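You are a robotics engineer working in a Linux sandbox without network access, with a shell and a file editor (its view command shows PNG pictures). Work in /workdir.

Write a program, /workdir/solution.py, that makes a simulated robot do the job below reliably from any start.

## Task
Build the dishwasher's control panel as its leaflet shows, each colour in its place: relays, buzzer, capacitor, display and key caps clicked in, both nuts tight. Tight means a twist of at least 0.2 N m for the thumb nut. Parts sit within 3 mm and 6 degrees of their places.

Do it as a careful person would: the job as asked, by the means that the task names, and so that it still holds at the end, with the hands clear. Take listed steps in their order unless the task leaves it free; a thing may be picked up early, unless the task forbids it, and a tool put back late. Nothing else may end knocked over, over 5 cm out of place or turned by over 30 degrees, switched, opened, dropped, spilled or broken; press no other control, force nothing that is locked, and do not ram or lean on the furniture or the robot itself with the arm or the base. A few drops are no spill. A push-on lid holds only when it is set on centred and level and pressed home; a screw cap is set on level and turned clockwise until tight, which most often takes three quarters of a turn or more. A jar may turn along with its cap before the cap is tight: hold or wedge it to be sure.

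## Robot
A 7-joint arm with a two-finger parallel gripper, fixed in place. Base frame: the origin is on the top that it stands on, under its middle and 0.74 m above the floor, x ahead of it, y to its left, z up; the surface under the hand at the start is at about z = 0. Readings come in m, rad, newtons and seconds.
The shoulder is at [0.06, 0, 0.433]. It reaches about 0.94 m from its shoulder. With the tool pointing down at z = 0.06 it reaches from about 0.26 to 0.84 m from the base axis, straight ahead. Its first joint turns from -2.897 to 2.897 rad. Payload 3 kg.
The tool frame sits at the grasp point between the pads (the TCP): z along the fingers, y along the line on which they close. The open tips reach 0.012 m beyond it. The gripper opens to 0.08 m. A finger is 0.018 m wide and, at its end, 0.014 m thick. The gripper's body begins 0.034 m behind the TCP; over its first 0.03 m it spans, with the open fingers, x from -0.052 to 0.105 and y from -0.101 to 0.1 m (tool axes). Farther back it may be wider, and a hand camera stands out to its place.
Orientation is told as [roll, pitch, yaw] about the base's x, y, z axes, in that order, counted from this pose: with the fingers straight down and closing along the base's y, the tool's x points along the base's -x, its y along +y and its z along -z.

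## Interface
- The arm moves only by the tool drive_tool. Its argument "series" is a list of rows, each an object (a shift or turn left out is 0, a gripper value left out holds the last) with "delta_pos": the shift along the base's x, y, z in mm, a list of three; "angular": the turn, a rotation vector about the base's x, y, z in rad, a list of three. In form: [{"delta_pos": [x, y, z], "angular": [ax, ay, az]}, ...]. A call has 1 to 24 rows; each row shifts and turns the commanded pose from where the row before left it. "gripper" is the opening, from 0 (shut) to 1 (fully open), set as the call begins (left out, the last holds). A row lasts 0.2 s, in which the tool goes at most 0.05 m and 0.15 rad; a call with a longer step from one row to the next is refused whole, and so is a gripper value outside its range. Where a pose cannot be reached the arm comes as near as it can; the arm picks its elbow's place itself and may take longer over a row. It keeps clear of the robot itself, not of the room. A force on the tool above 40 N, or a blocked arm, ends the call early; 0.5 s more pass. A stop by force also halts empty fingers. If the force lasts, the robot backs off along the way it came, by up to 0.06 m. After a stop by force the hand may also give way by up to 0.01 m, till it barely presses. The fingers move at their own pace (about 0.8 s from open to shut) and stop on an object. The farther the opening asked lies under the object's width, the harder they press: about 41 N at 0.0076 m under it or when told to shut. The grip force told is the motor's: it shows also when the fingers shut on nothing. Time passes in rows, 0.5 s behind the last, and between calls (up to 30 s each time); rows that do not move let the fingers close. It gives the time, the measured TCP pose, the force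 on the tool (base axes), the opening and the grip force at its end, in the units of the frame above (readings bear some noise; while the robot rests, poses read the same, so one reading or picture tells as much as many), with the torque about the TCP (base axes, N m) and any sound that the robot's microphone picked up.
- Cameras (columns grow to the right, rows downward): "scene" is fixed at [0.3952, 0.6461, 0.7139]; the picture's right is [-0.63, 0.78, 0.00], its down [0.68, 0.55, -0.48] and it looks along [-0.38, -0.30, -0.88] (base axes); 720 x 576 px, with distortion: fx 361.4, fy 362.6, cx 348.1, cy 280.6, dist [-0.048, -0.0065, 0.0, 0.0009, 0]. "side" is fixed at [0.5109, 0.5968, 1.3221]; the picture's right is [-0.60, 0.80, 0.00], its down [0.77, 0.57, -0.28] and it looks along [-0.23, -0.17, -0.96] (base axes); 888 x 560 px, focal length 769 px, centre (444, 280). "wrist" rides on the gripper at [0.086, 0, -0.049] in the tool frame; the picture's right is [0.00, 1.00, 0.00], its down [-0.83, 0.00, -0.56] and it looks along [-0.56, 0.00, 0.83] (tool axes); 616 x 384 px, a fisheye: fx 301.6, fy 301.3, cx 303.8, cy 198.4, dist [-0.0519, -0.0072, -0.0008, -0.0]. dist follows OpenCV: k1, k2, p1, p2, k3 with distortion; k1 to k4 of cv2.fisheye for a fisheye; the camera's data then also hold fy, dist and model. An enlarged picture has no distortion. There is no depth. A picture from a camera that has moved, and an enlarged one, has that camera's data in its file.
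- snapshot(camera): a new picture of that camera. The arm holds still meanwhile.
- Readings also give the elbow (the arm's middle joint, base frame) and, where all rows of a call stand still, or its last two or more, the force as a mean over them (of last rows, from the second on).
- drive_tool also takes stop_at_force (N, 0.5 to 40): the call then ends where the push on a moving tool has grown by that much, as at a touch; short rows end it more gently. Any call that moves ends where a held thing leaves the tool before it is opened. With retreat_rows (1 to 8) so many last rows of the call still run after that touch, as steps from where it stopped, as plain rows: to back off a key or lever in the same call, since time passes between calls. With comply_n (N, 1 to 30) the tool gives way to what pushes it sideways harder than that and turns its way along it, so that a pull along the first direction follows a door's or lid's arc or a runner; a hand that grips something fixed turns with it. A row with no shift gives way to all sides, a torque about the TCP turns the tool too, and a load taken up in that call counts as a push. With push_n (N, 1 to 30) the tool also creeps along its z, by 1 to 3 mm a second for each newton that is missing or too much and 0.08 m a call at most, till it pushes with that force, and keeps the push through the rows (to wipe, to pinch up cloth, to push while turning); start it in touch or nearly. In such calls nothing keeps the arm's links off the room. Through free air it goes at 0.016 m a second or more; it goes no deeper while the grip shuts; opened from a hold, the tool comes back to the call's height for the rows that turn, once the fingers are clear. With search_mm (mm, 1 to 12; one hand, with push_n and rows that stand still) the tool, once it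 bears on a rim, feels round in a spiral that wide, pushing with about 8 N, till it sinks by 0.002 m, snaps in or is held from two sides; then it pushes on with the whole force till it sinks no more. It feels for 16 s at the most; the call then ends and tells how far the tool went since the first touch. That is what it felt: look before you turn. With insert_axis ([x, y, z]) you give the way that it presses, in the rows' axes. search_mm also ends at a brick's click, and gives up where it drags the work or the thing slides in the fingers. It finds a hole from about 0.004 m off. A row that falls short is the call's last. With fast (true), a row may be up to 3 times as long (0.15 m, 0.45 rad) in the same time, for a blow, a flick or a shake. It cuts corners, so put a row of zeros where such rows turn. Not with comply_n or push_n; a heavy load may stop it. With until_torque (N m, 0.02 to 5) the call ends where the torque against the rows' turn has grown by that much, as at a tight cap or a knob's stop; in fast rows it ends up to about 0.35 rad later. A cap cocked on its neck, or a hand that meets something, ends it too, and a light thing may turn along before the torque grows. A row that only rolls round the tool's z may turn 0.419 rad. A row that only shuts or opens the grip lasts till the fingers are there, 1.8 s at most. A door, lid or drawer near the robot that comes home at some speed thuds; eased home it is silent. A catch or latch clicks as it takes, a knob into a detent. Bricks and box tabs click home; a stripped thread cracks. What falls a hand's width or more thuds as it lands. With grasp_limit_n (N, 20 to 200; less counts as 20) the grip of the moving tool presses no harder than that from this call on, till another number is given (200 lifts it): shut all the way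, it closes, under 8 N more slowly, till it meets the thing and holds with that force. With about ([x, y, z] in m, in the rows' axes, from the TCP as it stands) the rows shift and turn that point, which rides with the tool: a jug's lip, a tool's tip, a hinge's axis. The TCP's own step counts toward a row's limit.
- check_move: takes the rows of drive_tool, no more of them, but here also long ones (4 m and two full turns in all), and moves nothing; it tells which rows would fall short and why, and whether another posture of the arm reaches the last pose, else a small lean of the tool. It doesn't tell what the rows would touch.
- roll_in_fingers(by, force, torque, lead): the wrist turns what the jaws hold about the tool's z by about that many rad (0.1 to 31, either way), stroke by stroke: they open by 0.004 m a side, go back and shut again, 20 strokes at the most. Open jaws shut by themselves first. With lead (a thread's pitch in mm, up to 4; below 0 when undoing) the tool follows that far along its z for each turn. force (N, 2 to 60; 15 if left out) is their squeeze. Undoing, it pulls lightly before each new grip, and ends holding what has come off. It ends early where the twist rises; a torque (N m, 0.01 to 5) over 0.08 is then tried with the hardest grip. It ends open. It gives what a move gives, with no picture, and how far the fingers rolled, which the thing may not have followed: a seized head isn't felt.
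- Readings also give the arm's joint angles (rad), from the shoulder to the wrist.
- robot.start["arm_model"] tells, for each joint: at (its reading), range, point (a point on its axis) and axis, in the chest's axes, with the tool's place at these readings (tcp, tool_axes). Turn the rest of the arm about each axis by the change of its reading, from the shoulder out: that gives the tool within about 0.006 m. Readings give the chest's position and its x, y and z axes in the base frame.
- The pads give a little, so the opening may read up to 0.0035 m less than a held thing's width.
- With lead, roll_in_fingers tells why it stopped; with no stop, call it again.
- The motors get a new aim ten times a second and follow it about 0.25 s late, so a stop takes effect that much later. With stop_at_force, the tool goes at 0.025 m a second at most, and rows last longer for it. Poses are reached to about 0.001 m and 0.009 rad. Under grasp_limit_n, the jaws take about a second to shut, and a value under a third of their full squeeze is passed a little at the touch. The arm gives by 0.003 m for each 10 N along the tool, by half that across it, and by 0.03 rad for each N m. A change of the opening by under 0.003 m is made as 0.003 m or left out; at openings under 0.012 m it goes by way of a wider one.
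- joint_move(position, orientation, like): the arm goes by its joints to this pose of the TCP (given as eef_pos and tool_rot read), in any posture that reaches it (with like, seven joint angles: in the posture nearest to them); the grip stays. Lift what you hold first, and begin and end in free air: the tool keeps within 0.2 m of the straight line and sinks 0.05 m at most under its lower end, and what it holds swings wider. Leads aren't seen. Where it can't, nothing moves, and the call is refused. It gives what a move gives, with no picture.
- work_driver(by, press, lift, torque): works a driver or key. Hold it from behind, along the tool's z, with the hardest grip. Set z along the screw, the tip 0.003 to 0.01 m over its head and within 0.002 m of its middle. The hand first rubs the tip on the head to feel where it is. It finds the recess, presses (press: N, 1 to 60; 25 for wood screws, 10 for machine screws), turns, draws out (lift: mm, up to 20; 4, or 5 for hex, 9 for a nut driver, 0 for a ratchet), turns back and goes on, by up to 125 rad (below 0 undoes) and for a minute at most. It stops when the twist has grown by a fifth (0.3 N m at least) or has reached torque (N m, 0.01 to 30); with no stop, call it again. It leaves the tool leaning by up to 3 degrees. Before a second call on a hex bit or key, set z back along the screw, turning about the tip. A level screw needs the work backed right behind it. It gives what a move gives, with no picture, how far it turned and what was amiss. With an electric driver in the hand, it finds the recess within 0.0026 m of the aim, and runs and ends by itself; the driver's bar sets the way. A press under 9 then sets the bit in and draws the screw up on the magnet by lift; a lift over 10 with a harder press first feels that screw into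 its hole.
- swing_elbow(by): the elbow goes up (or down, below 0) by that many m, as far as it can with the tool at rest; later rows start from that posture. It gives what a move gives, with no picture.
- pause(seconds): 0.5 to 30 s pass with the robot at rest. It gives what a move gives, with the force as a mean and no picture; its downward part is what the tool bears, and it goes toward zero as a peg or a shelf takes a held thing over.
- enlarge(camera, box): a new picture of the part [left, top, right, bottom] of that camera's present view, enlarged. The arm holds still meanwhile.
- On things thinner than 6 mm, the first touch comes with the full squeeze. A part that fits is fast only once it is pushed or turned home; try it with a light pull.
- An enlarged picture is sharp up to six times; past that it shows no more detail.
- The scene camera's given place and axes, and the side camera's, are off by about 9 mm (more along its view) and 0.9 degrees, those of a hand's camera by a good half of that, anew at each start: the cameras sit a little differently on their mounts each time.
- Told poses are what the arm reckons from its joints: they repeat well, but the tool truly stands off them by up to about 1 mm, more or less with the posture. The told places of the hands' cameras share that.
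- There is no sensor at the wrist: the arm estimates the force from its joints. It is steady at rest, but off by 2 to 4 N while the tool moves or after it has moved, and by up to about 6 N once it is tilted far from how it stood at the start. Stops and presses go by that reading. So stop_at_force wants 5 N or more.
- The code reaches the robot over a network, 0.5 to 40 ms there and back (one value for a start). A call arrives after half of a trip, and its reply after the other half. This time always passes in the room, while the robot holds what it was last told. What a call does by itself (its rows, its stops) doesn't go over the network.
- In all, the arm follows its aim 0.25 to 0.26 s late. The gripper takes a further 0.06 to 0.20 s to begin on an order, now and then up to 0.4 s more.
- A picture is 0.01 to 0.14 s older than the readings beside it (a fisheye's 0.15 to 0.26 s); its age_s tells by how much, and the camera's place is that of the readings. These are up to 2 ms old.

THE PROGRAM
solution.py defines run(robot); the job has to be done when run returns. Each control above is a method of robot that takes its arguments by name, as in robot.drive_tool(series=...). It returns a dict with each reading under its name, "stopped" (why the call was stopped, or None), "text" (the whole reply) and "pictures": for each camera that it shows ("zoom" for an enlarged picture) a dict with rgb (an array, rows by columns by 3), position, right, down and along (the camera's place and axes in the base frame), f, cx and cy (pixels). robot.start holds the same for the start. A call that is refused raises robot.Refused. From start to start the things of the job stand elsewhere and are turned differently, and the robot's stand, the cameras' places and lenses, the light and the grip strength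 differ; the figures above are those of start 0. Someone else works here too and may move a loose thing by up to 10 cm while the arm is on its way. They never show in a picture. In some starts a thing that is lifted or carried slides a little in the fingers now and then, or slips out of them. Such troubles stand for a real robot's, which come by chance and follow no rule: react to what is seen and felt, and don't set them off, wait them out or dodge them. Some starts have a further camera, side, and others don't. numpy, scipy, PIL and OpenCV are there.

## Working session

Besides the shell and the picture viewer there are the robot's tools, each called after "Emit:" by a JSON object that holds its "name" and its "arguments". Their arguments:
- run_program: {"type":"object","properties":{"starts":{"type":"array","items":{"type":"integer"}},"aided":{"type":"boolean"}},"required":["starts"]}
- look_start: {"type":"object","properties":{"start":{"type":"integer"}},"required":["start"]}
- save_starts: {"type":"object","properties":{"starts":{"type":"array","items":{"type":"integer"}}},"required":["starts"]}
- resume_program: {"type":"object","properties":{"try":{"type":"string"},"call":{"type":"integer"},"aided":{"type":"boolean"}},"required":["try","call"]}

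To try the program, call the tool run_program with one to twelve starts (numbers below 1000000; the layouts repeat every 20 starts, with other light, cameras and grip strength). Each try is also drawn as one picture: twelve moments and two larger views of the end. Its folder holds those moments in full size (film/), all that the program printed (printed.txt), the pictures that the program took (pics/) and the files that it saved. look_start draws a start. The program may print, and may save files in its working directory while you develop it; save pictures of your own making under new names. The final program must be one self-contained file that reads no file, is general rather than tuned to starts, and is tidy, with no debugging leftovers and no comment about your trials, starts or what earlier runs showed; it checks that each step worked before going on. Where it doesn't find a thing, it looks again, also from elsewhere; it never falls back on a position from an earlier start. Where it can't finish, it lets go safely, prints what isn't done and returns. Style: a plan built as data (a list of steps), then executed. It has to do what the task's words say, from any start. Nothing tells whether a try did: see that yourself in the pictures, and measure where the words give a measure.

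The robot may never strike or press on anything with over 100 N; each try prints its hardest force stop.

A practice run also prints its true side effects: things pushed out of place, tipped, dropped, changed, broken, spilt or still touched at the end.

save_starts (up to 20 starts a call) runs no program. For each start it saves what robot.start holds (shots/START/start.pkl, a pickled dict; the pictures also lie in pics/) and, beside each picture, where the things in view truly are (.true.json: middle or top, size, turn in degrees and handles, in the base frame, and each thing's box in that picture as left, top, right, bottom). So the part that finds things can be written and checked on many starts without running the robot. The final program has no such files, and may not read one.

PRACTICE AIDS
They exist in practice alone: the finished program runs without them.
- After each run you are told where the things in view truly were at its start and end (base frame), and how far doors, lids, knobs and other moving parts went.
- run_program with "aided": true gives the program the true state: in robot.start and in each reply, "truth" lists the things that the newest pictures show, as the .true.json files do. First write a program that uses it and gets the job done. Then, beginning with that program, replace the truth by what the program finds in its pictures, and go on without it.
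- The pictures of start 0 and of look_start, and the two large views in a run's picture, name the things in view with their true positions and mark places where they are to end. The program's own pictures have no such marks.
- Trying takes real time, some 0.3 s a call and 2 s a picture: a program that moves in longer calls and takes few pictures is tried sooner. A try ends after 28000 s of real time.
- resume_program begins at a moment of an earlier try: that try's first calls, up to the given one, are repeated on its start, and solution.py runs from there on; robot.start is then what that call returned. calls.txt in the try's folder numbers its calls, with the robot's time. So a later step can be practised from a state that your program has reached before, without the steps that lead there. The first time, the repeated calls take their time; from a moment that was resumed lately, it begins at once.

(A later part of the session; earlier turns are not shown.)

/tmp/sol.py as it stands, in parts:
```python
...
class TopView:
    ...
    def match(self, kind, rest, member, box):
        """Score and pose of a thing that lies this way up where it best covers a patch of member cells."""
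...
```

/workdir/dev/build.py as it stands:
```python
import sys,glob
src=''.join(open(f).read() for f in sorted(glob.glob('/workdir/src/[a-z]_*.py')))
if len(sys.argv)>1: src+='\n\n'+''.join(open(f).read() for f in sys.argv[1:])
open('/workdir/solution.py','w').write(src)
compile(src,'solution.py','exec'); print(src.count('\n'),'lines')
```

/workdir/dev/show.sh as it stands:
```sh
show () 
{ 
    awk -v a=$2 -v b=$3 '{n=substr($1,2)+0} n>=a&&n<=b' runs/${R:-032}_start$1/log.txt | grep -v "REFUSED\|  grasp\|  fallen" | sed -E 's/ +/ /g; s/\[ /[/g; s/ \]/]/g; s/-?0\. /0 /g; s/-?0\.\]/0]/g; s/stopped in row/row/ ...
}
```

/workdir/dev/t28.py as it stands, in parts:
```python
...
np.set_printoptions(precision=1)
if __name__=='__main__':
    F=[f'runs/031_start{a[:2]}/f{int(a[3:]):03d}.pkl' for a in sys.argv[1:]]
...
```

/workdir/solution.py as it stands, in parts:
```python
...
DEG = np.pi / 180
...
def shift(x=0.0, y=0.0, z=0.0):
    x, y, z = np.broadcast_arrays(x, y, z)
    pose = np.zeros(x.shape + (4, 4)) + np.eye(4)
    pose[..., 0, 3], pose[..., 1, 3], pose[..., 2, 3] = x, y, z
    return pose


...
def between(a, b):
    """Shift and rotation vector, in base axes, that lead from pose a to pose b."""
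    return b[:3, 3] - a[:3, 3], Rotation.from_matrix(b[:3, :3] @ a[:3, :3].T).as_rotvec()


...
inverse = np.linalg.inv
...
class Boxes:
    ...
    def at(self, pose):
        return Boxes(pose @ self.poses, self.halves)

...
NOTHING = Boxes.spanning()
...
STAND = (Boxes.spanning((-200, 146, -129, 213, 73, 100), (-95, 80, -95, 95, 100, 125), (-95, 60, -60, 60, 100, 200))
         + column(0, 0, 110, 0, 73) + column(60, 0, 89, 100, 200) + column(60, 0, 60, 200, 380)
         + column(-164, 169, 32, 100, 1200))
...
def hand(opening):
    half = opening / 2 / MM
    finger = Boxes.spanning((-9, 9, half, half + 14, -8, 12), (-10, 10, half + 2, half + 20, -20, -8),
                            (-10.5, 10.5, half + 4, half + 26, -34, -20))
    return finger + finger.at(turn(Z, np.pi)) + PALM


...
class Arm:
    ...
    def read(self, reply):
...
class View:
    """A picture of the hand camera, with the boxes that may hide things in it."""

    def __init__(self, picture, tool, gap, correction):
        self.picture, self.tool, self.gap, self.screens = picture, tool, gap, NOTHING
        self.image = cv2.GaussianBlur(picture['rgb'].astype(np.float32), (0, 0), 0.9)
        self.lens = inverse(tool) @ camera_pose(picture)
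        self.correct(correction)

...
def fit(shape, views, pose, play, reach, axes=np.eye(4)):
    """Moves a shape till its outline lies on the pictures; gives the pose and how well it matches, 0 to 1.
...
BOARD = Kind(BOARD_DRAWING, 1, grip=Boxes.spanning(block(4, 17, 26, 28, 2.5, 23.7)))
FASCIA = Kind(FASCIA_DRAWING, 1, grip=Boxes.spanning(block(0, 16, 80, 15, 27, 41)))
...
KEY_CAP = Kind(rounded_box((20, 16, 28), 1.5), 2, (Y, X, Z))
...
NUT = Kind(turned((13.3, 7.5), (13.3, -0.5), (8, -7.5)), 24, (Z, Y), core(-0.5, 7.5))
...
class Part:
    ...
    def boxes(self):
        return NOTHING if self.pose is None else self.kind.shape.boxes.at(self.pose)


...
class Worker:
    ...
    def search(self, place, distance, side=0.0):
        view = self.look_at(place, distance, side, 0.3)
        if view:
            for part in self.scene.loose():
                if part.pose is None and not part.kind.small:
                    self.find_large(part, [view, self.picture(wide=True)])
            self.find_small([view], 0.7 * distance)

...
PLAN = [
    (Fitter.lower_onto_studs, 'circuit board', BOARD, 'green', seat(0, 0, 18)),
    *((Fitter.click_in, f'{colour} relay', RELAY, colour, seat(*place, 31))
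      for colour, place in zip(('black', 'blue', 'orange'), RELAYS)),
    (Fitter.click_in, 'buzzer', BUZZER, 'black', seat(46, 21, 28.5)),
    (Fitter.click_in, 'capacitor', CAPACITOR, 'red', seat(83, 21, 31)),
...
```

```bash
cd /workdir && grep -n "STOP\|TROUBLE\|HEARD\|clicked" runs/032_start45/log.txt | sed -E 's/ +/ /g' | cut -c1-170 | head -70
```

```text
17:c37 STOP joint_move the held thing left the tool; the commanded pose is now the measured one [-0.1 1.5 -0.6]
18:c37 TROUBLE the circuit board slipped out of the fingers 79s
37:c86 clicked black relay True [('black relay', [0.264, 0.344, 0.031], -90.0, 0)]
48:c109 clicked blue relay True [('blue relay', [0.263, 0.314, 0.031], 90.0, 0)]
59:c137 clicked orange relay True [('orange relay', [0.265, 0.285, 0.031], -90.0, 0)]
71:c164 clicked buzzer True [('round buzzer', [0.265, 0.205, 0.029], -166.0, 0)]
94:c289 TROUBLE the capacitor could not be brought to its seat 534s
113:c304 TROUBLE the arm finds no way 554s
146:c410 clicked capacitor True [('brown capacitor', [0.264, 0.166, 0.031], -10.0, 0)]
156:c434 clicked display True [('display module', [0.219, 0.321, 0.033], -90.0, 0)]
249:c758 clicked red key cap False [('red key cap', [0.22, 0.272, 0.047], 90.0, 180)]
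250:c758 TROUBLE the red key cap does not click in this way round 1297s
273:c823 clicked red key cap True [('red key cap', [0.22, 0.272, 0.047], 90.0, 0)]
293:c873 clicked white key cap False [('white key cap', [0.22, 0.243, 0.047], -90.0, 180)]
294:c873 TROUBLE the white key cap does not click in this way round 1429s
318:c941 clicked white key cap True [('white key cap', [0.22, 0.242, 0.047], -91.0, 0)]
337:c992 TROUBLE the yellow key cap does not go into its place 1579s
345:c1017 TROUBLE the arm cannot go down there 1606s
361:c1055 clicked yellow key cap True [('yellow key cap', [0.22, 0.212, 0.047], -92.0, 0)]
378:c1109 clicked purple key cap True [('purple key cap', [0.22, 0.182, 0.047], 90.0, 0)]
398:c1160 TROUBLE the green key cap does not go into its place 1795s
415:c1197 TROUBLE the green key cap does not go into its place 1863s
433:c1235 TROUBLE the green key cap does not go into its place 1932s
451:c1273 TROUBLE the green key cap does not go into its place 1999s
468:c1309 TROUBLE the green key cap does not go into its place 2059s
479:c1312 TROUBLE the arm finds no way 2063s
487:c1336 TROUBLE the arm cannot go down there 2088s
496:c1361 TROUBLE the arm cannot go down there 2115s
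515:c1402 clicked green key cap False [('green key cap', [0.22, 0.152, 0.047], -90.0, 180)]
516:c1402 TROUBLE the green key cap does not click in this way round 2177s
518:c1415 TROUBLE the green key cap slipped out of the fingers 2195s
525:c1473 TROUBLE the green key cap was not found 2347s
528:c1499 STOP joint_move the held thing left the tool; the commanded pose is now the measured one [0.7 0.7 1.7]
529:c1499 HEARD joint_move thud
556:c1571 clicked green key cap False [('green key cap', [0.22, 0.153, 0.047], 90.0, 180)]
557:c1571 TROUBLE the green key cap does not click in this way round 2466s
559:c1580 STOP drive_tool stopped in row 6: the held thing left the tool; the commanded pose is now the me [ 0.3 -0.1 -0.7]
560:c1580 TROUBLE the green key cap slipped out of the fingers 2475s
587:c1649 TROUBLE the green key cap does not go into its place 2632s
588:c1653 STOP joint_move the held thing left the tool; the commanded pose is now the measured one [0.3 0.6 1. ]
589:c1653 TROUBLE the green key cap slipped out of the fingers 2639s
616:c1727 clicked green key cap False [('green key cap', [0.22, 0.153, 0.047], -90.0, 180)]
617:c1727 TROUBLE the green key cap does not click in this way round 2726s
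```

```bash
cd /workdir && . dev/show.sh && show 43 600 1000 175
```

```text
c606 #35 refit red key cap 1.003 [-1.2 2.9 -0.4]mm [0 0 -0.4]deg
c610 grip red key cap 0.0196 0.02 [0.1 0 0.3]mm [-0.1 -0.2 -0.3]deg
c617 #36 in hand red key cap 0.8738 [0 0.4 -1.]mm [0 0 0]deg
c619 lower red key cap 0.008 [-0.3 0.6 7.7]mm [-0.1 0.1 0.2]deg [-1.3 2.9 -3.]
c619 down [-0.3 0.6 7.7]mm [-0.1 0.1 0.2]deg False
c627 press [-0.2 -0.3 -1.]mm [0 0 -0.1]deg [-0.5 -0.4 22.4]
c629 clicked red key cap True [('red key cap', [0.172, -0.14, 0.047], -134.0, 0)]
c636 #37 refit white key cap 0.6893 [-1.7 -0.8 -0.5]mm [0 0 -2.8]deg
c640 grip white key cap 0.0193 0.02 [0 0 0.3]mm [0.1 0 0]deg
c645 #38 in hand white key cap 0.7107 [-0.9 0.2 -1.3]mm [0 0.8 0]deg
c646 set down white key cap [-0.4 -0.4 0.5]mm [-0.1 0.1 0.2]deg 1
c654 #39 refit white key cap 0.7752 [0.5 -2.8 -0.1]mm [0 0 -1.4]deg
c658 grip white key cap 0.0191 0.02 [0 0 0.5]mm [0.1 -0.3 0.2]deg
c665 #40 in hand white key cap 0.8823 [0 1.5 -0.2]mm [0 0 0]deg
c666 set down white key cap [-0.2 0.1 0.3]mm [0.3 -0.1 0.2]deg 13
c675 #41 sight white key cap 0.8203 [-53.2 -373.1 13.8] [0 0 1.]
c675 #42 refit white key cap 0.8203 [1.1 -3.9 -0.2]mm [0 0 0.4]deg
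c679 grip white key cap 0.0189 0.02 [-0.1 0.1 0.3]mm [0.1 -0.2 0]deg
c688 #43 in hand white key cap 0.4924 [0 0.3 -0.5]mm [0 0 0]deg
c690 lower white key cap 0.008 row 13: t [0 -0.4 16.]mm [0 0.1 0]deg [-0.4 0.3 -1.8]
c691 feel it sank and bears again, or is held from t [-0.6 0.9 -0.1]
c692 lower white key cap 0.008 [-1.2 1.7 7.1]mm [0.4 -0.4 0.4]deg [0.1 1.8 -1.9]
c692 down [-1.2 1.7 7.1]mm [0.4 -0.4 0.4]deg False
c701 press [0.1 -0.2 -1.1]mm [0 0 -0.2]deg [-0.3 0.3 12.7]
c703 clicked white key cap False [('white key cap', [0.151, -0.161, 0.047], 45.0, 180)]
c703 TROUBLE the white key cap does not click in this way round 1117s
c710 grip white key cap 0.02 0.02129 [0 0.5 0.9]mm [0 0.1 -0.2]deg
c711 STOP drive_tool row 3: F passed its limit at 129 N (the readings [1.1 1.7 2.9]
c711 HEARD drive_tool pop
c711 TROUBLE the white key cap slipped out of the fingers 1126s
c730 #44 ledge white key cap 1 [151.8 -161.4 48.]
c776 #45 ledge white key cap 2 [152.3 -160.8 47.2]
c784 grip white key cap 0.02 0.02129 [0 1.2 0.7]mm [0.1 0 -0.6]deg
c785 STOP drive_tool row 6: the held thing left the tool; the commanded pose is now the me [1.5 0.9 -3.8]
c785 TROUBLE the white key cap slipped out of the fingers 1409s
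c802 #46 ledge white key cap 3 [150.8 -161.6 48.8]
c848 #47 ledge white key cap 4 [150.9 -161. 47.9]
c859 #48 ledge white key cap 5 [150.8 -161.6 49.]
c870 grip white key cap 0.02 0.02129 [-0.2 -0.7 1.2]mm [0 0.1 -0.2]deg
c871 STOP drive_tool row 4: the held thing left the tool; the commanded pose is now the me [-0.3 0.9 -2.4]
c871 TROUBLE the white key cap slipped out of the fingers 1792s
c889 #49 ledge white key cap 6 [151.6 -161.7 47.6]
c935 #50 ledge white key cap 7 [151.4 -162. 48.4]
c944 grip white key cap 0.02 0.02129 [0.1 0.4 0]mm [0 0.1 -0.3]deg
c952 #51 in hand white key cap 0.45 [0 0 0]mm [0 0 0]deg
c953 set down white key cap row 18: t [0 0.3 0.7]mm [0.1 0.1 0]deg 0
c960 #52 sight white key cap 0.9575 [438.7 -39.3 13.8] [0 0 1.]
c960 #53 refit white key cap 0.9575 [-2.2 5. -0.2]mm [0 0 21.4]deg
c965 #54 refit white key cap 0.9149 [-0.5 -0.1 -0.3]mm [0 0 0.8]deg
c969 grip white key cap 0.0189 0.02 [-0.4 0.1 0]mm [0.1 0 -0.3]deg
c977 #55 in hand white key cap 0.5711 [3.9 0.6 -2.4]mm [0 5.8 0]deg
c979 lower white key cap 0.008 [0.3 0.3 7.3]mm [-0.1 0.1 0]deg [0.8 0.3 -1.2]
c979 down [0.3 0.3 7.3]mm [-0.1 0.1 0]deg False
c988 press [-0.1 -0.5 -1.]mm [0.1 0.2 0]deg [-0.4 0 12.9]
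c990 clicked white key cap False [('white key cap', [0.151, -0.162, 0.047], 45.0, 180)]
c990 TROUBLE the white key cap does not click in this way round 2124s
c997 grip white key cap 0.02 0.02129 [0.2 0.6 0.4]mm [0.2 0.1 -0.2]deg
c998 STOP drive_tool row 3: F passed its limit at 126 N (the readings [0 -1.3 0.4]
c998 TROUBLE the white key cap slipped out of the fingers 2133s
```

```bash
cd /workdir && . dev/show.sh && show 45 1110 1771 165
```

```text
c1116 #98 refit green key cap 0.9769 [-0.3 0.5 0.5]mm [0 0 0.2]deg
c1120 grip green key cap 0.0191 0.02 [0.4 0.2 0.3]mm [-0.1 0.2 -0.1]deg
c1127 #99 in hand green key cap 0.8796 [1.9 0.6 -0.5]mm [0 0 0]deg
c1128 set down green key cap [0 0.4 -0.7]mm [-0.2 -0.1 -0.2]deg 13
c1137 #100 sight green key cap 0.972 [441.1 -86.5 13.8] [0 0 1.]
c1137 #101 refit green key cap 0.972 [-1.6 3.7 -0.2]mm [0 0 0]deg
c1141 grip green key cap 0.0152 0.016 [0 -0.1 0.6]mm [0.1 0.1 -0.2]deg
c1150 #102 in hand green key cap 0.9026 [0 0.3 -0.7]mm [0 0 0]deg
c1152 lower green key cap 0.008 row 12: t [0 0.3 16.5]mm [-0.2 -0.2 -0.2]deg [0 0.4 0.2]
c1153 feel [0.2 0.5 0.4]
c1156 lower green key cap 0.008 row 5: th [0.6 0 16.6]mm [-0.3 0 -0.3]deg [-0.5 1. 0.3]
c1157 feel [0.5 0.7 0.5]
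c1160 lower green key cap 0.008 row 5: th [0.9 -0.2 16.7]mm [-0.1 -0.1 -0.2]deg [0.9 -0.2 -0.5]
c1160 TROUBLE the green key cap does not go into its place 1795s
c1168 #103 in hand green key cap 0.9559 [0 -0.2 -0.2]mm [0 0 0]deg
c1169 set down green key cap [0.2 0.9 0.3]mm [-0.1 0.1 -0.1]deg 0
c1176 #104 refit green key cap 0.9835 [-0.2 -0.4 -0.1]mm [0 0 -0.1]deg
c1180 grip green key cap 0.0152 0.016 [0.1 0.1 0.5]mm [0.1 0.1 -0.1]deg
c1187 #105 in hand green key cap 0.8843 [0 0.4 -0.7]mm [0 0 0]deg
c1189 lower green key cap 0.008 row 13: t [0.2 0 16.6]mm [0.1 -0.1 0]deg [0.3 0.4 1.8]
c1190 feel [0.5 0.4 1.2]
c1193 lower green key cap 0.008 row 4: th [0.7 -0.3 16.8]mm [0 0.1 0]deg [0.8 0.5 0.4]
c1194 feel [1.1 0.5 0.7]
c1197 lower green key cap 0.008 row 5: th [0.6 0.1 16.5]mm [0 0.1 0]deg [0.7 0.1 0.8]
c1197 TROUBLE the green key cap does not go into its place 1863s
c1206 #106 in hand green key cap 0.8831 [1.2 -0.2 -0.3]mm [0 0 0]deg
c1207 set down green key cap [0.1 0.8 -0.5]mm [0 -0.2 0.2]deg 0
c1214 #107 refit green key cap 0.9801 [-0.4 -0.7 -0.2]mm [0 0 0.1]deg
c1218 grip green key cap 0.0152 0.016 [0.6 0.2 0.4]mm [0.1 -0.1 -0.1]deg
c1225 #108 in hand green key cap 0.9175 [-0.1 0.3 -1.2]mm [0 0 0]deg
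c1227 lower green key cap 0.008 row 12: t [0.3 0.5 16.9]mm [0.1 -0.2 0]deg [0.8 -0.6 6.4]
c1228 feel [0.9 0.6 0.3]
c1231 lower green key cap 0.008 row 4: th [0.5 0.6 16.8]mm [0 0.1 0.1]deg [0.6 1.5 0.7]
c1232 feel [0.8 1.6 1.]
c1235 lower green key cap 0.008 row 4: th [0.5 0.3 17.]mm [0.3 0 0.2]deg [1.7 0.3 0.2]
c1235 TROUBLE the green key cap does not go into its place 1932s
c1244 #109 in hand green key cap 0.8846 [0.1 -0.1 0]mm [0 0 0]deg
c1245 set down green key cap [-0.2 0.6 0.5]mm [0.2 -0.1 0.1]deg 0
c1252 #110 refit green key cap 0.9798 [-0.3 -0.5 -0.2]mm [0 0 0]deg
c1256 grip green key cap 0.0152 0.016 [0.5 -0.2 0.7]mm [0.2 -0.2 -0.1]deg
c1263 #111 in hand green key cap 0.9325 [0 0.6 -0.3]mm [0 0 0]deg
c1265 lower green key cap 0.008 row 13: t [0.1 0.1 16.7]mm [0 0 0.1]deg [0.9 1.2 0.9]
c1266 feel [0.8 0.8 -0.1]
c1269 lower green key cap 0.008 row 5: th [0.9 0.5 16.5]mm [0 0.3 0.5]deg [0.3 0.3 0.5]
c1270 feel [1.2 1.4 0.3]
c1273 lower green key cap 0.008 row 4: th [1.5 0.7 16.5]mm [-0.1 0 0.3]deg [1.2 0.7 0.2]
c1273 TROUBLE the green key cap does not go into its place 1999s
c1280 #112 in hand green key cap 0.9598 [0 -0.3 0]mm [0 0 0]deg
c1281 set down green key cap [0.4 0.9 0]mm [0 0.1 0.2]deg 0
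c1288 #113 refit green key cap 0.9744 [-0.2 -0.6 -0.2]mm [0 0 -0.1]deg
c1292 grip green key cap 0.0152 0.016 [0.3 0 0.4]mm [0.2 -0.3 0]deg
c1299 #114 in hand green key cap 0.96 [0 0.4 -0.8]mm [0 0 0]deg
c1301 lower green key cap 0.008 row 12: t [0.4 0.2 16.9]mm [-0.2 0.1 -0.1]deg [0.9 -0.5 5.]
c1302 feel [-0.9 0.9 0.3]
c1305 lower green key cap 0.008 row 4: th [-0.7 0.8 16.7]mm [0.2 0.2 0]deg [0.3 0 0.3]
c1306 feel [0.2 1. 1.]
c1309 lower green key cap 0.008 row 5: th [-0.8 0.2 16.7]mm [0.2 0.1 -0.1]deg [0.3 -0.5 4.9]
c1309 TROUBLE the green key cap does not go into its place 2059s
c1312 TROUBLE the arm finds no way 2063s
c1319 #115 in hand green key cap 0.9626 [0 0.2 -0.2]mm [0 0 0]deg
c1320 set down green key cap [-1. 0.4 0.2]mm [0.1 0.2 0.1]deg 0
c1327 #116 refit green key cap 0.9454 [-0.1 -0.3 -0.4]mm [0 0 0.1]deg
c1331 grip green key cap 0.0152 0.016 [-0.4 -0.2 0.4]mm [-0.1 0.1 -0.1]deg
c1336 TROUBLE the arm cannot go down there 2088s
c1344 #117 in hand green key cap 0.9595 [0 0.3 -0.3]mm [0 0 0]deg
c1345 set down green key cap [-0.5 0.6 0]mm [0 -0.1 -0.2]deg 0
c1352 #118 refit green key cap 0.9556 [-0.2 -0.5 -0.4]mm [0 0 -0.1]deg
c1356 grip green key cap 0.0152 0.016 [-0.7 0.1 -0.1]mm [0 0.1 0]deg
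c1361 TROUBLE the arm cannot go down there 2115s
c1368 #119 in hand green key cap 0.9518 [-0.1 0.1 -0.9]mm [0 0 0]deg
c1369 set down green key cap [0.1 -0.1 -0.1]mm [0.1 -0.2 0]deg 0
c1376 #120 refit green key cap 0.9958 [0.2 -1.9 -0.3]mm [0 0 0.3]deg
c1380 grip green key cap 0.0188 0.02 [-0.1 -0.1 0.2]mm [-0.1 -0.1 0.1]deg
c1388 #121 in hand green key cap 0.8684 [0.1 -0.5 0.6]mm [0 0 0]deg
c1390 lower green key cap 0.008 row 13: t [-0.4 -0.7 17.2]mm [0.1 0.1 0.1]deg [-0.3 -0.2 -1.]
c1391 feel it sank and bears again, or is held from t [1.5 0.1 1.2]
c1392 lower green key cap 0.008 [-0.4 0.9 6.7]mm [0.9 -0.5 0.1]deg [1.4 -0.3 -0.2]
c1392 down [-0.4 0.9 6.7]mm [0.9 -0.5 0.1]deg False
c1400 press [0.1 0.1 0.1]mm [0 0 0.1]deg [1.2 0.5 10.4]
c1402 clicked green key cap False [('green key cap', [0.22, 0.152, 0.047], -90.0, 180)]
c1402 TROUBLE the green key cap does not click in this way round 2177s
c1410 grip green key cap 0.0198 0.02129 [0.2 -0.1 0.2]mm [0.2 0.1 -0.3]deg
c1415 TROUBLE the green key cap slipped out of the fingers 2195s
c1427 #122 ledge green key cap 1 [220.5 151.4 44.3]
c1463 #123 ledge green key cap 2 [220.1 152. 47.4]
c1473 #124 ledge green key cap 3 [220.1 152. 47.4]
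c1473 TROUBLE the green key cap was not found 2347s
c1485 #125 ledge green key cap 4 [220.1 152. 47.4]
c1499 STOP joint_move the held thing left the tool; the commanded pose is now the measured one [0.7 0.7 1.7]
c1499 HEARD joint_move thud
c1502 #126 sight green key cap 0.8349 [440.8 413.2 8.] [0 1. 0]
c1507 #127 refit green key cap 1.017 [0.9 -0.5 0]mm [0 0 -1.]deg
c1511 grip green key cap 0.0271 0.028 [0.3 -0.2 0.2]mm [0.2 -0.1 0.1]deg
c1516 #128 in hand green key cap 0.9963 [0 0 -0.2]mm [0 0 0]deg
c1517 set down green key cap [0.4 0.4 0]mm [0 0.2 0.1]deg 0
c1524 #129 refit green key cap 1.003 [-1.3 0.5 0.3]mm [0 0 0.3]deg
c1528 grip green key cap 0.0191 0.02 [0.4 0 0.6]mm [0.1 -0.1 -0.1]deg
c1535 #130 in hand green key cap 0.8854 [1.4 0.1 -1.2]mm [0 0 0]deg
c1536 set down green key cap [0.3 -0.1 -0.8]mm [-0.1 -0.1 0.2]deg 13
c1544 #131 sight green key cap 0.9698 [158.5 531.7 13.5] [0 0 1.]
c1544 #132 refit green key cap 0.9698 [-4. 2. -0.5]mm [0 0 0]deg
c1548 grip green key cap 0.0149 0.016 [0.4 0.5 0.3]mm [0.2 -0.2 0.1]deg
c1557 #133 in hand green key cap 0.9237 [-0.2 -1.3 -1.1]mm [0 0 0]deg
c1559 lower green key cap 0.008 [0.4 -0.2 9.]mm [0.2 0.1 -0.1]deg [0.7 1.2 0.2]
c1559 down [0.4 -0.2 9.]mm [0.2 0.1 -0.1]deg False
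c1569 press [1.2 0.4 -0.1]mm [-0.2 0 0.1]deg [-0.1 -0.5 9.8]
c1571 clicked green key cap False [('green key cap', [0.22, 0.153, 0.047], 90.0, 180)]
c1571 TROUBLE the green key cap does not click in this way round 2466s
c1579 grip green key cap 0.0195 0.02129 [0.6 0.6 0.2]mm [0.1 -0.2 -0.4]deg
c1580 STOP drive_tool row 6: the held thing left the tool; the commanded pose is now the me [0.3 -0.1 -0.7]
c1580 TROUBLE the green key cap slipped out of the fingers 2475s
c1596 #134 ledge green key cap 5 [219.8 152.4 47.4]
c1604 grip green key cap 0.0191 0.02129 [0.1 0.4 0.9]mm [-0.1 0.1 -0.5]deg
c1612 #135 in hand green key cap 0.45 [0 0 0]mm [0 0 0]deg
c1613 set down green key cap row 18: t [-0.7 -0.2 2.2]mm [-0.2 0 -0.2]deg 0
c1620 #136 sight green key cap 0.9233 [56.3 449.4 14.3] [0 0 1.]
c1620 #137 refit green key cap 0.9233 [-5.2 -0.3 0.3]mm [0 0 22.1]deg
c1625 #138 refit green key cap 0.9563 [-0.1 -0.2 -0.2]mm [0 0 0.7]deg
c1629 grip green key cap 0.0149 0.016 [-0.7 0 0.2]mm [-0.1 0.1 -0.2]deg
c1639 #139 in hand green key cap 0.9182 [0.1 0.5 0.5]mm [0 0 0]deg
c1641 lower green key cap 0.008 row 13: t [-0.2 0.5 15.9]mm [0 0.1 0]deg [0.9 0.8 -1.5]
c1642 feel [0.4 0.2 0.8]
c1645 lower green key cap 0.008 row 5: th [-0.8 0.1 16.]mm [-0.3 0.1 -0.1]deg [2.3 0.4 1.]
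c1646 feel [-1.7 -1.3 8.4]
c1649 lower green key cap 0.008 row 4: th [-0.2 1. 16.1]mm [-0.3 0 -0.1]deg [0.3 1.5 0.5]
c1649 TROUBLE the green key cap does not go into its place 2632s
c1653 STOP joint_move the held thing left the tool; the commanded pose is now the measured one [0.3 0.6 1.]
c1653 TROUBLE the green key cap slipped out of the fingers 2639s
c1657 #140 sight green key cap 0.8237 [134.3 291.9 10] [-1. 0 0]
c1663 #141 refit green key cap 0.9533 [-0.5 -0.7 -0.4]mm [0 0 0.1]deg
c1667 grip green key cap 0.0149 0.016 [-0.4 0 0]mm [0 -0.1 -0.2]deg
c1674 #142 in hand green key cap 0.9309 [-0.1 -1.2 -0.7]mm [0 0 0]deg
c1675 set down green key cap row 19: t [0.2 0.1 0.3]mm [0 0 -0.2]deg 0
c1682 #143 refit green key cap 0.9812 [-1.5 -0.7 -0.1]mm [0 0 -0.1]deg
c1686 grip green key cap 0.0152 0.016 [-0.3 0.3 0]mm [0.2 -0.1 0.1]deg
c1693 #144 in hand green key cap 0.8659 [1.4 -0.6 -1.5]mm [0 0 0]deg
c1694 set down green key cap [-0.7 -0.1 -0.5]mm [0 -0.1 -0.2]deg 13
c1703 #145 refit green key cap 0.9675 [-2.8 -1. -0.2]mm [0 0 0.3]deg
c1707 grip green key cap 0.0188 0.02 [-0.6 -0.1 0.5]mm [0.1 -0.1 0]deg
c1714 #146 in hand green key cap 0.9612 [-0.1 0.1 -0.7]mm [0 0 0]deg
c1716 lower green key cap 0.008 row 13: t [0.3 0.3 16.8]mm [0.2 -0.1 0.1]deg [0.5 0.5 0.6]
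c1717 feel it sank and bears again, or is held from t [0 0.3 1.1]
c1718 lower green key cap 0.008 [-1.8 0.4 7.2]mm [1.1 -0.1 0.1]deg [0.1 0.4 0.2]
c1718 down [-1.8 0.4 7.2]mm [1.1 -0.1 0.1]deg False
c1725 press [0.1 0 0]mm [0.2 0 -0.2]deg [1.3 1.5 10.3]
c1727 clicked green key cap False [('green key cap', [0.22, 0.153, 0.047], -90.0, 180)]
c1727 TROUBLE the green key cap does not click in this way round 2726s
c1731 PRINT Not mounted: green key cap 2729s
```

```bash
cd /workdir && grep -l "HEARD drive_tool pop" runs/*/log.txt; grep -h -B3 "HEARD.*pop" runs/0[23]*/log.txt | sed -E 's/ +/ /g' | cut -c1-150; echo; for r in runs/026* runs/031* runs/032*; do grep -A4 "key cap does not click" $r/log.txt | grep -E "grip|slipped" | awk -v r=${r#runs/} '{printf "%s ", ($2=="grip")? $3":"$6"/"$7 : "SLIP"} END {print r}'; done; ls runs/032_start43 | head -30; sed -n 705,715p runs/032_start43/calls.txt | cut -c1-300
```

```text
runs/032_start43/log.txt
c703 TROUBLE the white key cap does not click in this way round 1117s
c710 grip white key cap 0.02 0.02129 [0. 0.5 0.9]mm [ 0. 0.1 -0.2]deg
c711 STOP drive_tool stopped in row 3: the force on the tool passed its limit at 129 N (the readings [1.1 1.7 2.9]
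c711 HEARD drive_tool pop

red:0.0147/0.016 white:0.0147/0.016 green:0.0147/0.016 green:0.0147/0.016 026_start24
red:0.0148/0.016 white:0.0148/0.016 green:0.0148/0.016 026_start25
red:0.0147/0.016 purple:0.0147/0.016 026_start29
red:0.0147/0.016 purple:0.0147/0.016 green:0.015/0.016 026_start30
026_start31
red:0.0189/0.02 026_start35
yellow:0.0148/0.016 green:0.0148/0.016 026_start36
red:0.0187/0.02 purple:0.0147/0.016 green:0.0147/0.016 026_start37
yellow:0.0188/0.02 purple:0.0148/0.016 green:0.0148/0.016 031_start23
red:0.0189/0.02 white:0.0199/0.02129 SLIP 031_start28
red:0.019/0.02 purple:0.0151/0.016 purple:0.0151/0.016 green:0.0153/0.016 031_start33
red:0.0187/0.02 yellow:0.0147/0.016 purple:0.0149/0.016 031_start38
031_start41
purple:0.0149/0.016 green:0.0149/0.016 031_start46
white:0.02/0.02129 SLIP white:0.02/0.02129 SLIP white:0.02/0.02129 SLIP 032_start43
red:0.0149/0.016 white:0.0149/0.016 green:0.0198/0.02129 SLIP green:0.0195/0.02129 SLIP 032_start45
red:0.0148/0.016 yellow:0.0148/0.016 purple:0.0148/0.016 green:0.0148/0.016 032_start47
yellow:0.0149/0.016 032_start51
white:0.0146/0.016 032_start52
yellow:0.0238/0.02421 green:0.0242/0.02421 032_start54
purple:0.0242/0.02421 green:0.0242/0.02421 032_start55
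032_start56
calls.txt
f001.pkl
f002.pkl
f003.pkl
f004.pkl
f005.pkl
f006.pkl
f007.pkl
f008.pkl
f009.pkl
f010.pkl
f011.pkl
f012.pkl
f013.pkl
f014.pkl
f015.pkl
f016.pkl
f017.pkl
f018.pkl
f019.pkl
f020.pkl
f021.pkl
f022.pkl
f023.pkl
f024.pkl
f025.pkl
f026.pkl
film
film.png
log.txt
705 1326.3 s joint_move
706 1326.3 s check_move
707 1327.5 s drive_tool
708 1328.3 s drive_tool
709 1331.2 s drive_tool
710 1332.2 s drive_tool
711 1333.1 s drive_tool
712 1334.1 s drive_tool
713 1335.8 s drive_tool
714 1336.8 s joint_move
715 1339.7 s joint_move
```

View /workdir/runs/032_start43/film.png

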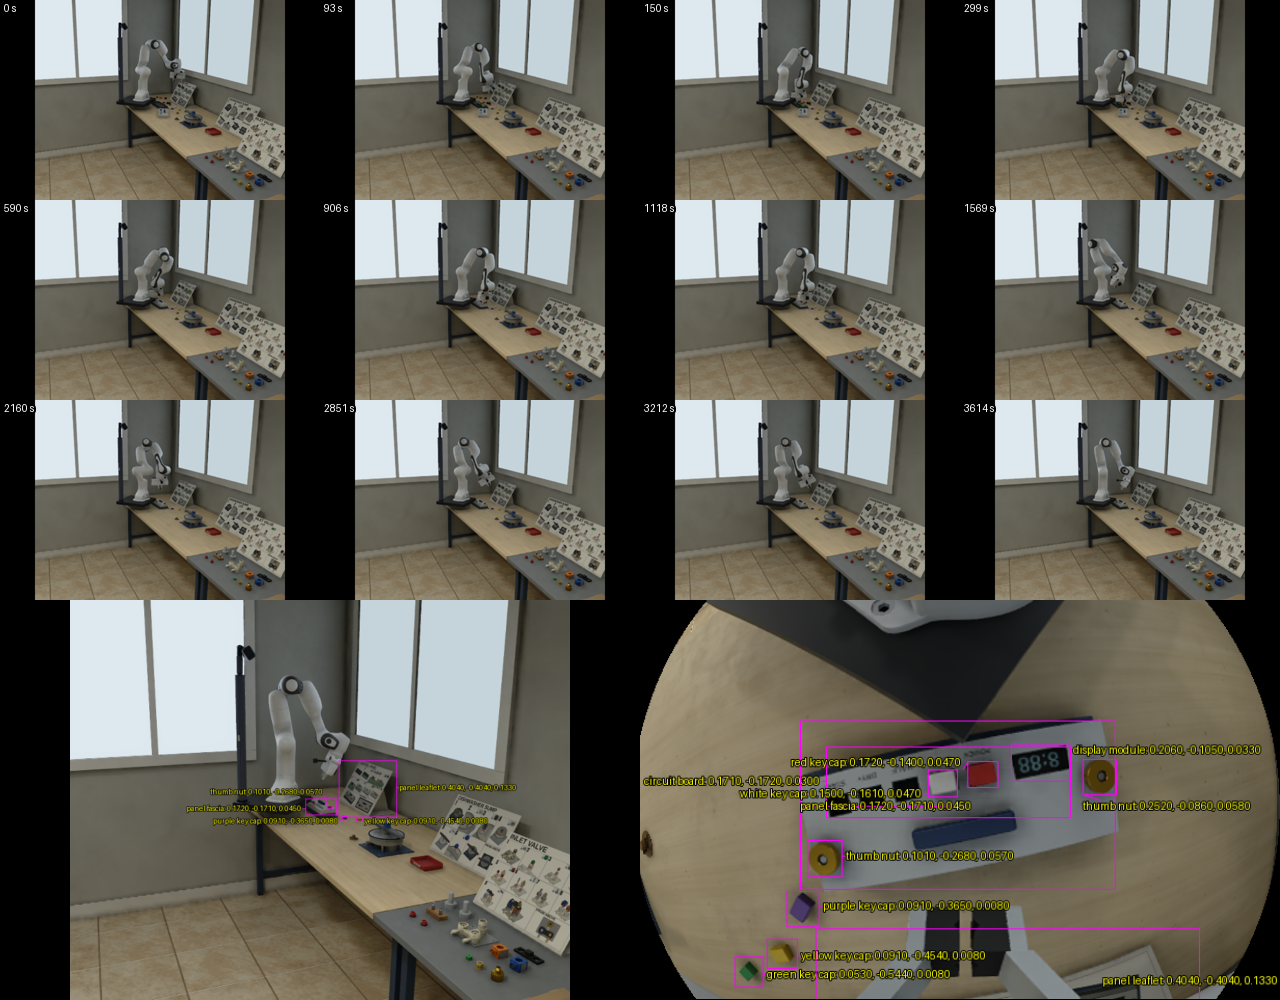

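```bash
cd /workdir && sed -n '1150,1160p;1389,1393p' runs/032_start45/calls.txt; cat dev/n.sh; bash dev/n.sh runs/032_start45 3 500 102 108 114 121 133 139; python3 - <<'E'
import ast,numpy as np
np.set_printoptions(precision=2,suppress=True)
for l in open('runs/032_start45/moves.txt'):
    c,k,q0,q1,like,gap=ast.literal_eval(l)
    if c in (1151,1152,1153,1154,1155,1156,1157,1390,1391,1392,1559,1641): print(c,k,np.array(q1),gap)
E
```

```text
1150 2064.9 s enlarge
1151 2065.9 s drive_tool
1152 2069.0 s drive_tool
1153 2080.1 s drive_tool
1154 2081.0 s drive_tool
1155 2081.7 s drive_tool
1156 2083.1 s drive_tool
1157 2094.8 s drive_tool
1158 2095.7 s drive_tool
1159 2096.4 s drive_tool
1160 2097.9 s drive_tool
1389 2487.8 s drive_tool
1390 2490.9 s drive_tool
1391 2496.0 s drive_tool
1392 2496.7 s drive_tool
1393 2497.6 s drive_tool
#!/bin/bash
# usage: n.sh rundir cols size n1 n2 ...
d=$1; c=$2; s=$3; shift 3; f=""; for n in "$@"; do f="$f $d/$(printf n%03d.jpg $n)"; done
python3 - $c $s $f <<'P'
import sys,cv2; sys.path.insert(0,'/workdir/dev'); from mv import tile
tile([cv2.imread(f)[:,:,::-1] for f in sys.argv[3:]],'/workdir/pics/m1.png',int(sys.argv[1]),int(sys.argv[2]))
P
1151 drive_tool [ 0.45  0.42  0.04  2.74 -2.41  0.03  1.33] 0.0152
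1152 drive_tool [ 0.38  0.5   0.1   2.71 -2.45  0.08  1.36] 0.0152
1153 drive_tool [ 0.35  0.53  0.13  2.69 -2.46  0.1   1.34] 0.0152
1154 drive_tool [ 0.38  0.48  0.1   2.71 -2.43  0.07  1.32] 0.0152
1155 drive_tool [ 0.39  0.48  0.09  2.72 -2.41  0.07  1.32] 0.0152
1156 drive_tool [ 0.36  0.5   0.11  2.71 -2.43  0.09  1.33] 0.0152
1157 drive_tool [-0.01  0.56  0.36  2.77 -2.22  0.24  0.96] 0.0152
1390 drive_tool [ 0.43  0.47  0.07  2.72 -2.49  0.05 -3.3 ] 0.0188
1391 drive_tool [ 0.38  0.51  0.13  2.7  -2.54  0.1  -3.25] 0.0188
1392 drive_tool [ 0.38  0.51  0.12  2.7  -2.54  0.1  -3.26] 0.0188
1559 drive_tool [ 1.06  0.6  -0.01  2.58  2.56 -0.14  0.07] 0.0149
1641 drive_tool [ 1.04  0.56  0.05  2.62  2.41 -0.16 -2.89] 0.0149
```

View /workdir/pics/m1.png

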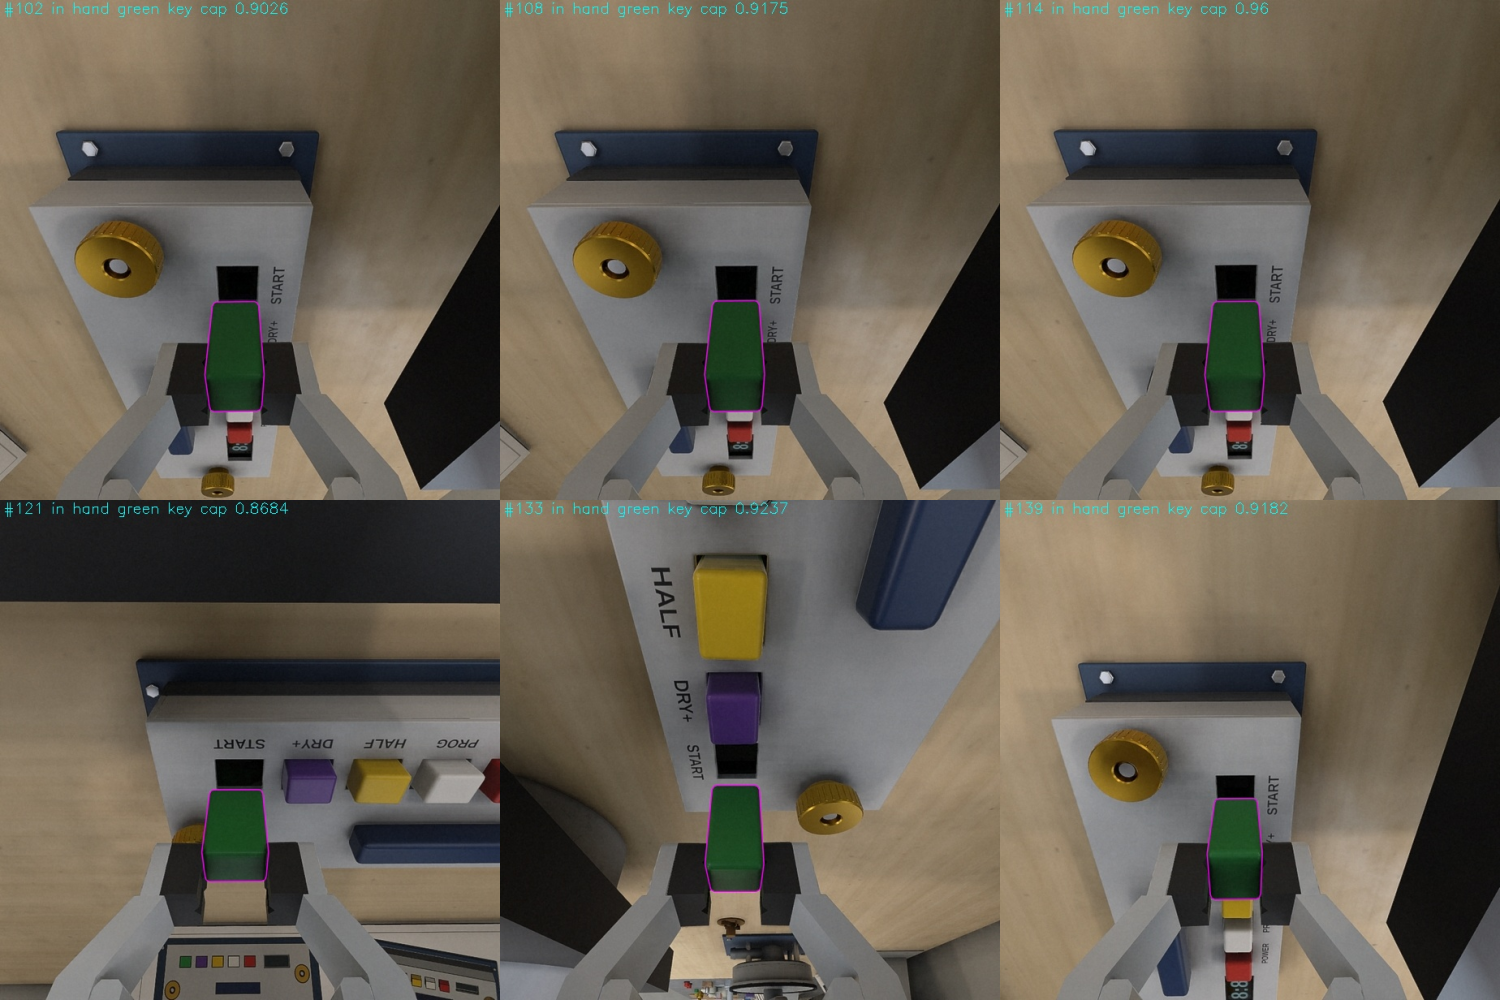

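```bash
cd /workdir && python3 dev/build.py && cat > dev/t31.py <<'E'
exec(open('/workdir/solution.py').read())
import sys,glob,pickle,re
np.set_printoptions(precision=1,suppress=True,linewidth=200)
def load(r,n):
    d=pickle.load(open(f'{r}/n{n:03d}.pkl','rb')); v=View(d['picture'],d['tool'],d['gap'],d['correction']); v.screens=Boxes(*d['screens']); return d,v
if __name__=='__main__':
  for r in sys.argv[2:]:
    panel,_=pickle.load(open(r+'/scene.pkl','rb')); L=[l for l in open(r+'/log.txt') if '  grasp' not in l]
    for i,l in enumerate(L):
        m=re.match(r'c\d+ #(\d+) in hand (.*?) [\d.]+ ',l)
        if not m or 'lower' not in L[i+1] or not re.search(sys.argv[1],m.group(2)): continue
        d,v=load(r,int(m.group(1))); name=m.group(2); step=[s for s in PLAN if s[1]==name][0]; kind=step[2]
        base,z=(FASCIA,.024) if kind in (KEY_CAP,NUT) else (BOARD,.018)
        v.screens=hand(v.gap)[:9].at(v.tool)+STAND+kind.shape.boxes.at(d['poses'][0])
        if base is FASCIA:
            v.screens+=sum((s[2].shape.boxes.at(panel@s[4]) for s in PLAN[8:PLAN.index(step)]),NOTHING)
        else: v.screens+=sum((s[2].shape.boxes.at(panel@s[4]) for s in PLAN[1:PLAN.index(step)]),NOTHING)
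        p0=panel@shift(z=z); seat=panel@step[4]
        out=''
        for zp in (0.0003,):
            p,mt=fit(base.shape,[v],p0,[.0015,.0015,zp,0,0,.005],.003,seat)
            out+=f' {mt:.2f} {between(seat,p@inverse(p0)@seat)[0]*1000} {between(p0,p)[1][2]/DEG:.1f}'
        j=i+1; ev=''
        while 'down' not in L[j] and 'TROUBLE' not in L[j] and ('lower' in L[j] or 'feel' in L[j]):
            ev+=('F' if 'feel' in L[j] else 's' if 'stopped' in L[j] else '.'); last=L[j] if 'lower' in L[j] else last; j+=1
        e=re.search(r'\[[^\]]*\]mm',L[j] if 'down' in L[j] else last).group(0)
        print(r[-2:],m.group(1),name[:12].ljust(12),out,ev,'FAIL' if 'TROUBLE' in L[j] else '',re.sub(' +',' ',e))
E
export OMP_NUM_THREADS=1 OPENBLAS_NUM_THREADS=1; python3 dev/t31.py cap runs/032_start45 runs/032_start43 runs/032_start47 runs/032_start55 runs/032_start56
```

```text
2036 lines
45 48 capacitor     0.73 [0.4 0.7 0.4] 0.1 .F  [ 0.7 -1.8 1.9]mm
45 68 red key cap   0.56 [-0.2  0.5 -0.5] 0.2 .  [-0.1 -0.2 7.8]mm
45 73 red key cap   0.57 [ 0.1  0.5 -0.4] 0.2 .  [-0.1 -0.2 8. ]mm
45 78 white key ca  0.38 [ 0.3  0.8 -0.1] 0.1 sF.  [-0.5 -1.4 6.7]mm
45 84 white key ca  0.45 [ 0.3  0.9 -0.1] 0.1 .  [-0.1 0. 7.9]mm
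45 88 yellow key c  0.64 [ 0.5  0.8 -0.3] 0.1 sFsFs FAIL [-1.3 -0.7 16.9]mm
45 93 yellow key c  0.48 [0.2 0.5 0.1] -0.1 .  [ 0.3 0.6 10.3]mm
45 97 purple key c  0.74 [ 0.6  0.5 -0.5] 0.2 .  [ 0.4 1.2 10.3]mm
45 102 green key ca  0.71 [ 0.5  0.7 -0.3] 0.2 sFsFs FAIL [ 0.9 -0.2 16.7]mm
45 105 green key ca  0.71 [ 0.7  0.6 -0.2] 0.2 sFsFs FAIL [ 0.6 0.1 16.5]mm
45 108 green key ca  0.70 [ 0.6  1.  -0.3] 0.2 sFsFs FAIL [ 0.5 0.3 17. ]mm
45 111 green key ca  0.70 [ 0.6  0.8 -0.4] 0.2 sFsFs FAIL [ 1.5 0.7 16.5]mm
45 114 green key ca  0.72 [ 0.6  1.  -0.3] 0.2 sFsFs FAIL [-0.8 0.2 16.7]mm
45 121 green key ca  0.48 [ 0.7  0.6 -0.1] 0.1 sF.  [-0.4 0.9 6.7]mm
45 133 green key ca  0.76 [-0.1  0.8 -0.2] -0.3 .  [ 0.4 -0.2 9. ]mm
45 139 green key ca  0.77 [ 0.7  0.6 -0.3] 0.2 sFsFs FAIL [-0.2 1. 16.1]mm
45 146 green key ca  0.78 [ 0.5  0.9 -0.2] 0.0 sF.  [-1.8 0.4 7.2]mm
43 15 capacitor     0.64 [-1.2  0.8  0.3] 0.1 .  [0. 0. 2.4]mm
43 36 red key cap   0.65 [ 1.  -1.4 -0.5] -0.0 .  [-0.3 0.6 7.7]mm
43 43 white key ca  0.67 [ 1.1 -1.4 -0.5] -0.1 sF.  [-1.2 1.7 7.1]mm
43 55 white key ca  0.67 [ 0.9 -1.4 -0.7] -0.1 .  [0.3 0.3 7.3]mm
43 67 white key ca  0.68 [ 0.8 -1.5 -0.6] -0.0 sF.  [-0.8 0.6 6.9]mm
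47 20 capacitor     0.79 [ 0.3 -0.7 -0. ] 0.0 .F  [0.1 0.2 1.7]mm
47 36 red key cap   0.56 [ 0.4  0.2 -0.4] 0.0 sF.  [0.2 0.5 7.1]mm
47 42 red key cap   0.62 [ 0.1 -0.2 -0.9] -0.1 .  [0.2 0.2 8.3]mm
47 46 white key ca  0.49 [ 0.4 -0.4 -0.5] -0.2 sF.  [-0.3 1.6 6.4]mm
47 50 yellow key c  0.48 [ 0.8  0.8 -0.1] -0.2 sF.  [-0.6 -1. 6.6]mm
47 55 yellow key c  0.44 [ 0.7  0.2 -0.2] -0.2 .  [ 0.1 -0.4 7.2]mm
47 59 purple key c  0.62 [ 0.3 -0.1 -0.6] -0.0 sF.  [-0.9 2.2 7.1]mm
47 65 purple key c  0.66 [ 0.5 -0.2 -0.5] 0.0 sF.  [0.1 0.9 6.5]mm
47 70 green key ca  0.65 [ 0.3 -0.4 -0.4] 0.0 sFsF.  [-0.1 1.1 6.8]mm
47 76 green key ca  0.66 [ 0.2  0.7 -0.4] -0.4 .  [-0.1 -0.1 7.5]mm
55 32 capacitor     0.67 [-0.3  1.1  0. ] 0.1 .F  [ 0. -1.3 2.1]mm
55 55 red key cap   0.75 [-0.4 -0.2 -0.8] 0.0 sF.  [-1.8 -0.8 6.8]mm
55 62 white key ca  0.78 [-0.5 -0.2 -0.7] -0.1 .  [-0.6 -0.5 7.4]mm
55 67 yellow key c  0.69 [-0.7 -0.3 -0.6] -0.1 sF.  [-3.2 -1.2 6.9]mm
55 74 purple key c  0.71 [-0.8 -0.2 -0.7] -0.1 sF.  [-2.2 -0.6 7.2]mm
55 82 purple key c  0.67 [-0.8 -0.1 -0.7] -0.1 .  [-0.3 -0.2 7.8]mm
55 86 green key ca  0.71 [-0.8  0.1 -0.7] -0.0 sF.  [-2.1 -0.3 6.6]mm
55 94 green key ca  0.72 [-0.7 -0.1 -0.6] -0.0 sF.  [-1.2 -0.9 6.9]mm
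56 32 capacitor     0.78 [ 0.  -0.7  0.2] -0.1 .F  [-0.4 -1.5 2. ]mm
56 52 red key cap   0.56 [-0.5  0.3 -0.4] -0.0 .  [-0.1 0.3 8.2]mm
56 57 white key ca  0.45 [-0.6  0.  -0.4] 0.2 sF.  [-0.2 -1.5 7. ]mm
56 63 yellow key c  0.39 [-0.1  0.3 -0.4] 0.0 sF.  [-0.2 -1.3 6.9]mm
56 69 purple key c  0.60 [-0.4  0.8  0.1] -0.4 .  [-0. -0.1 7.5]mm
56 75 green key ca  0.75 [ 0.2  0.2 -0.1] 0.1 sF.  [0.1 2. 6.3]mm
```

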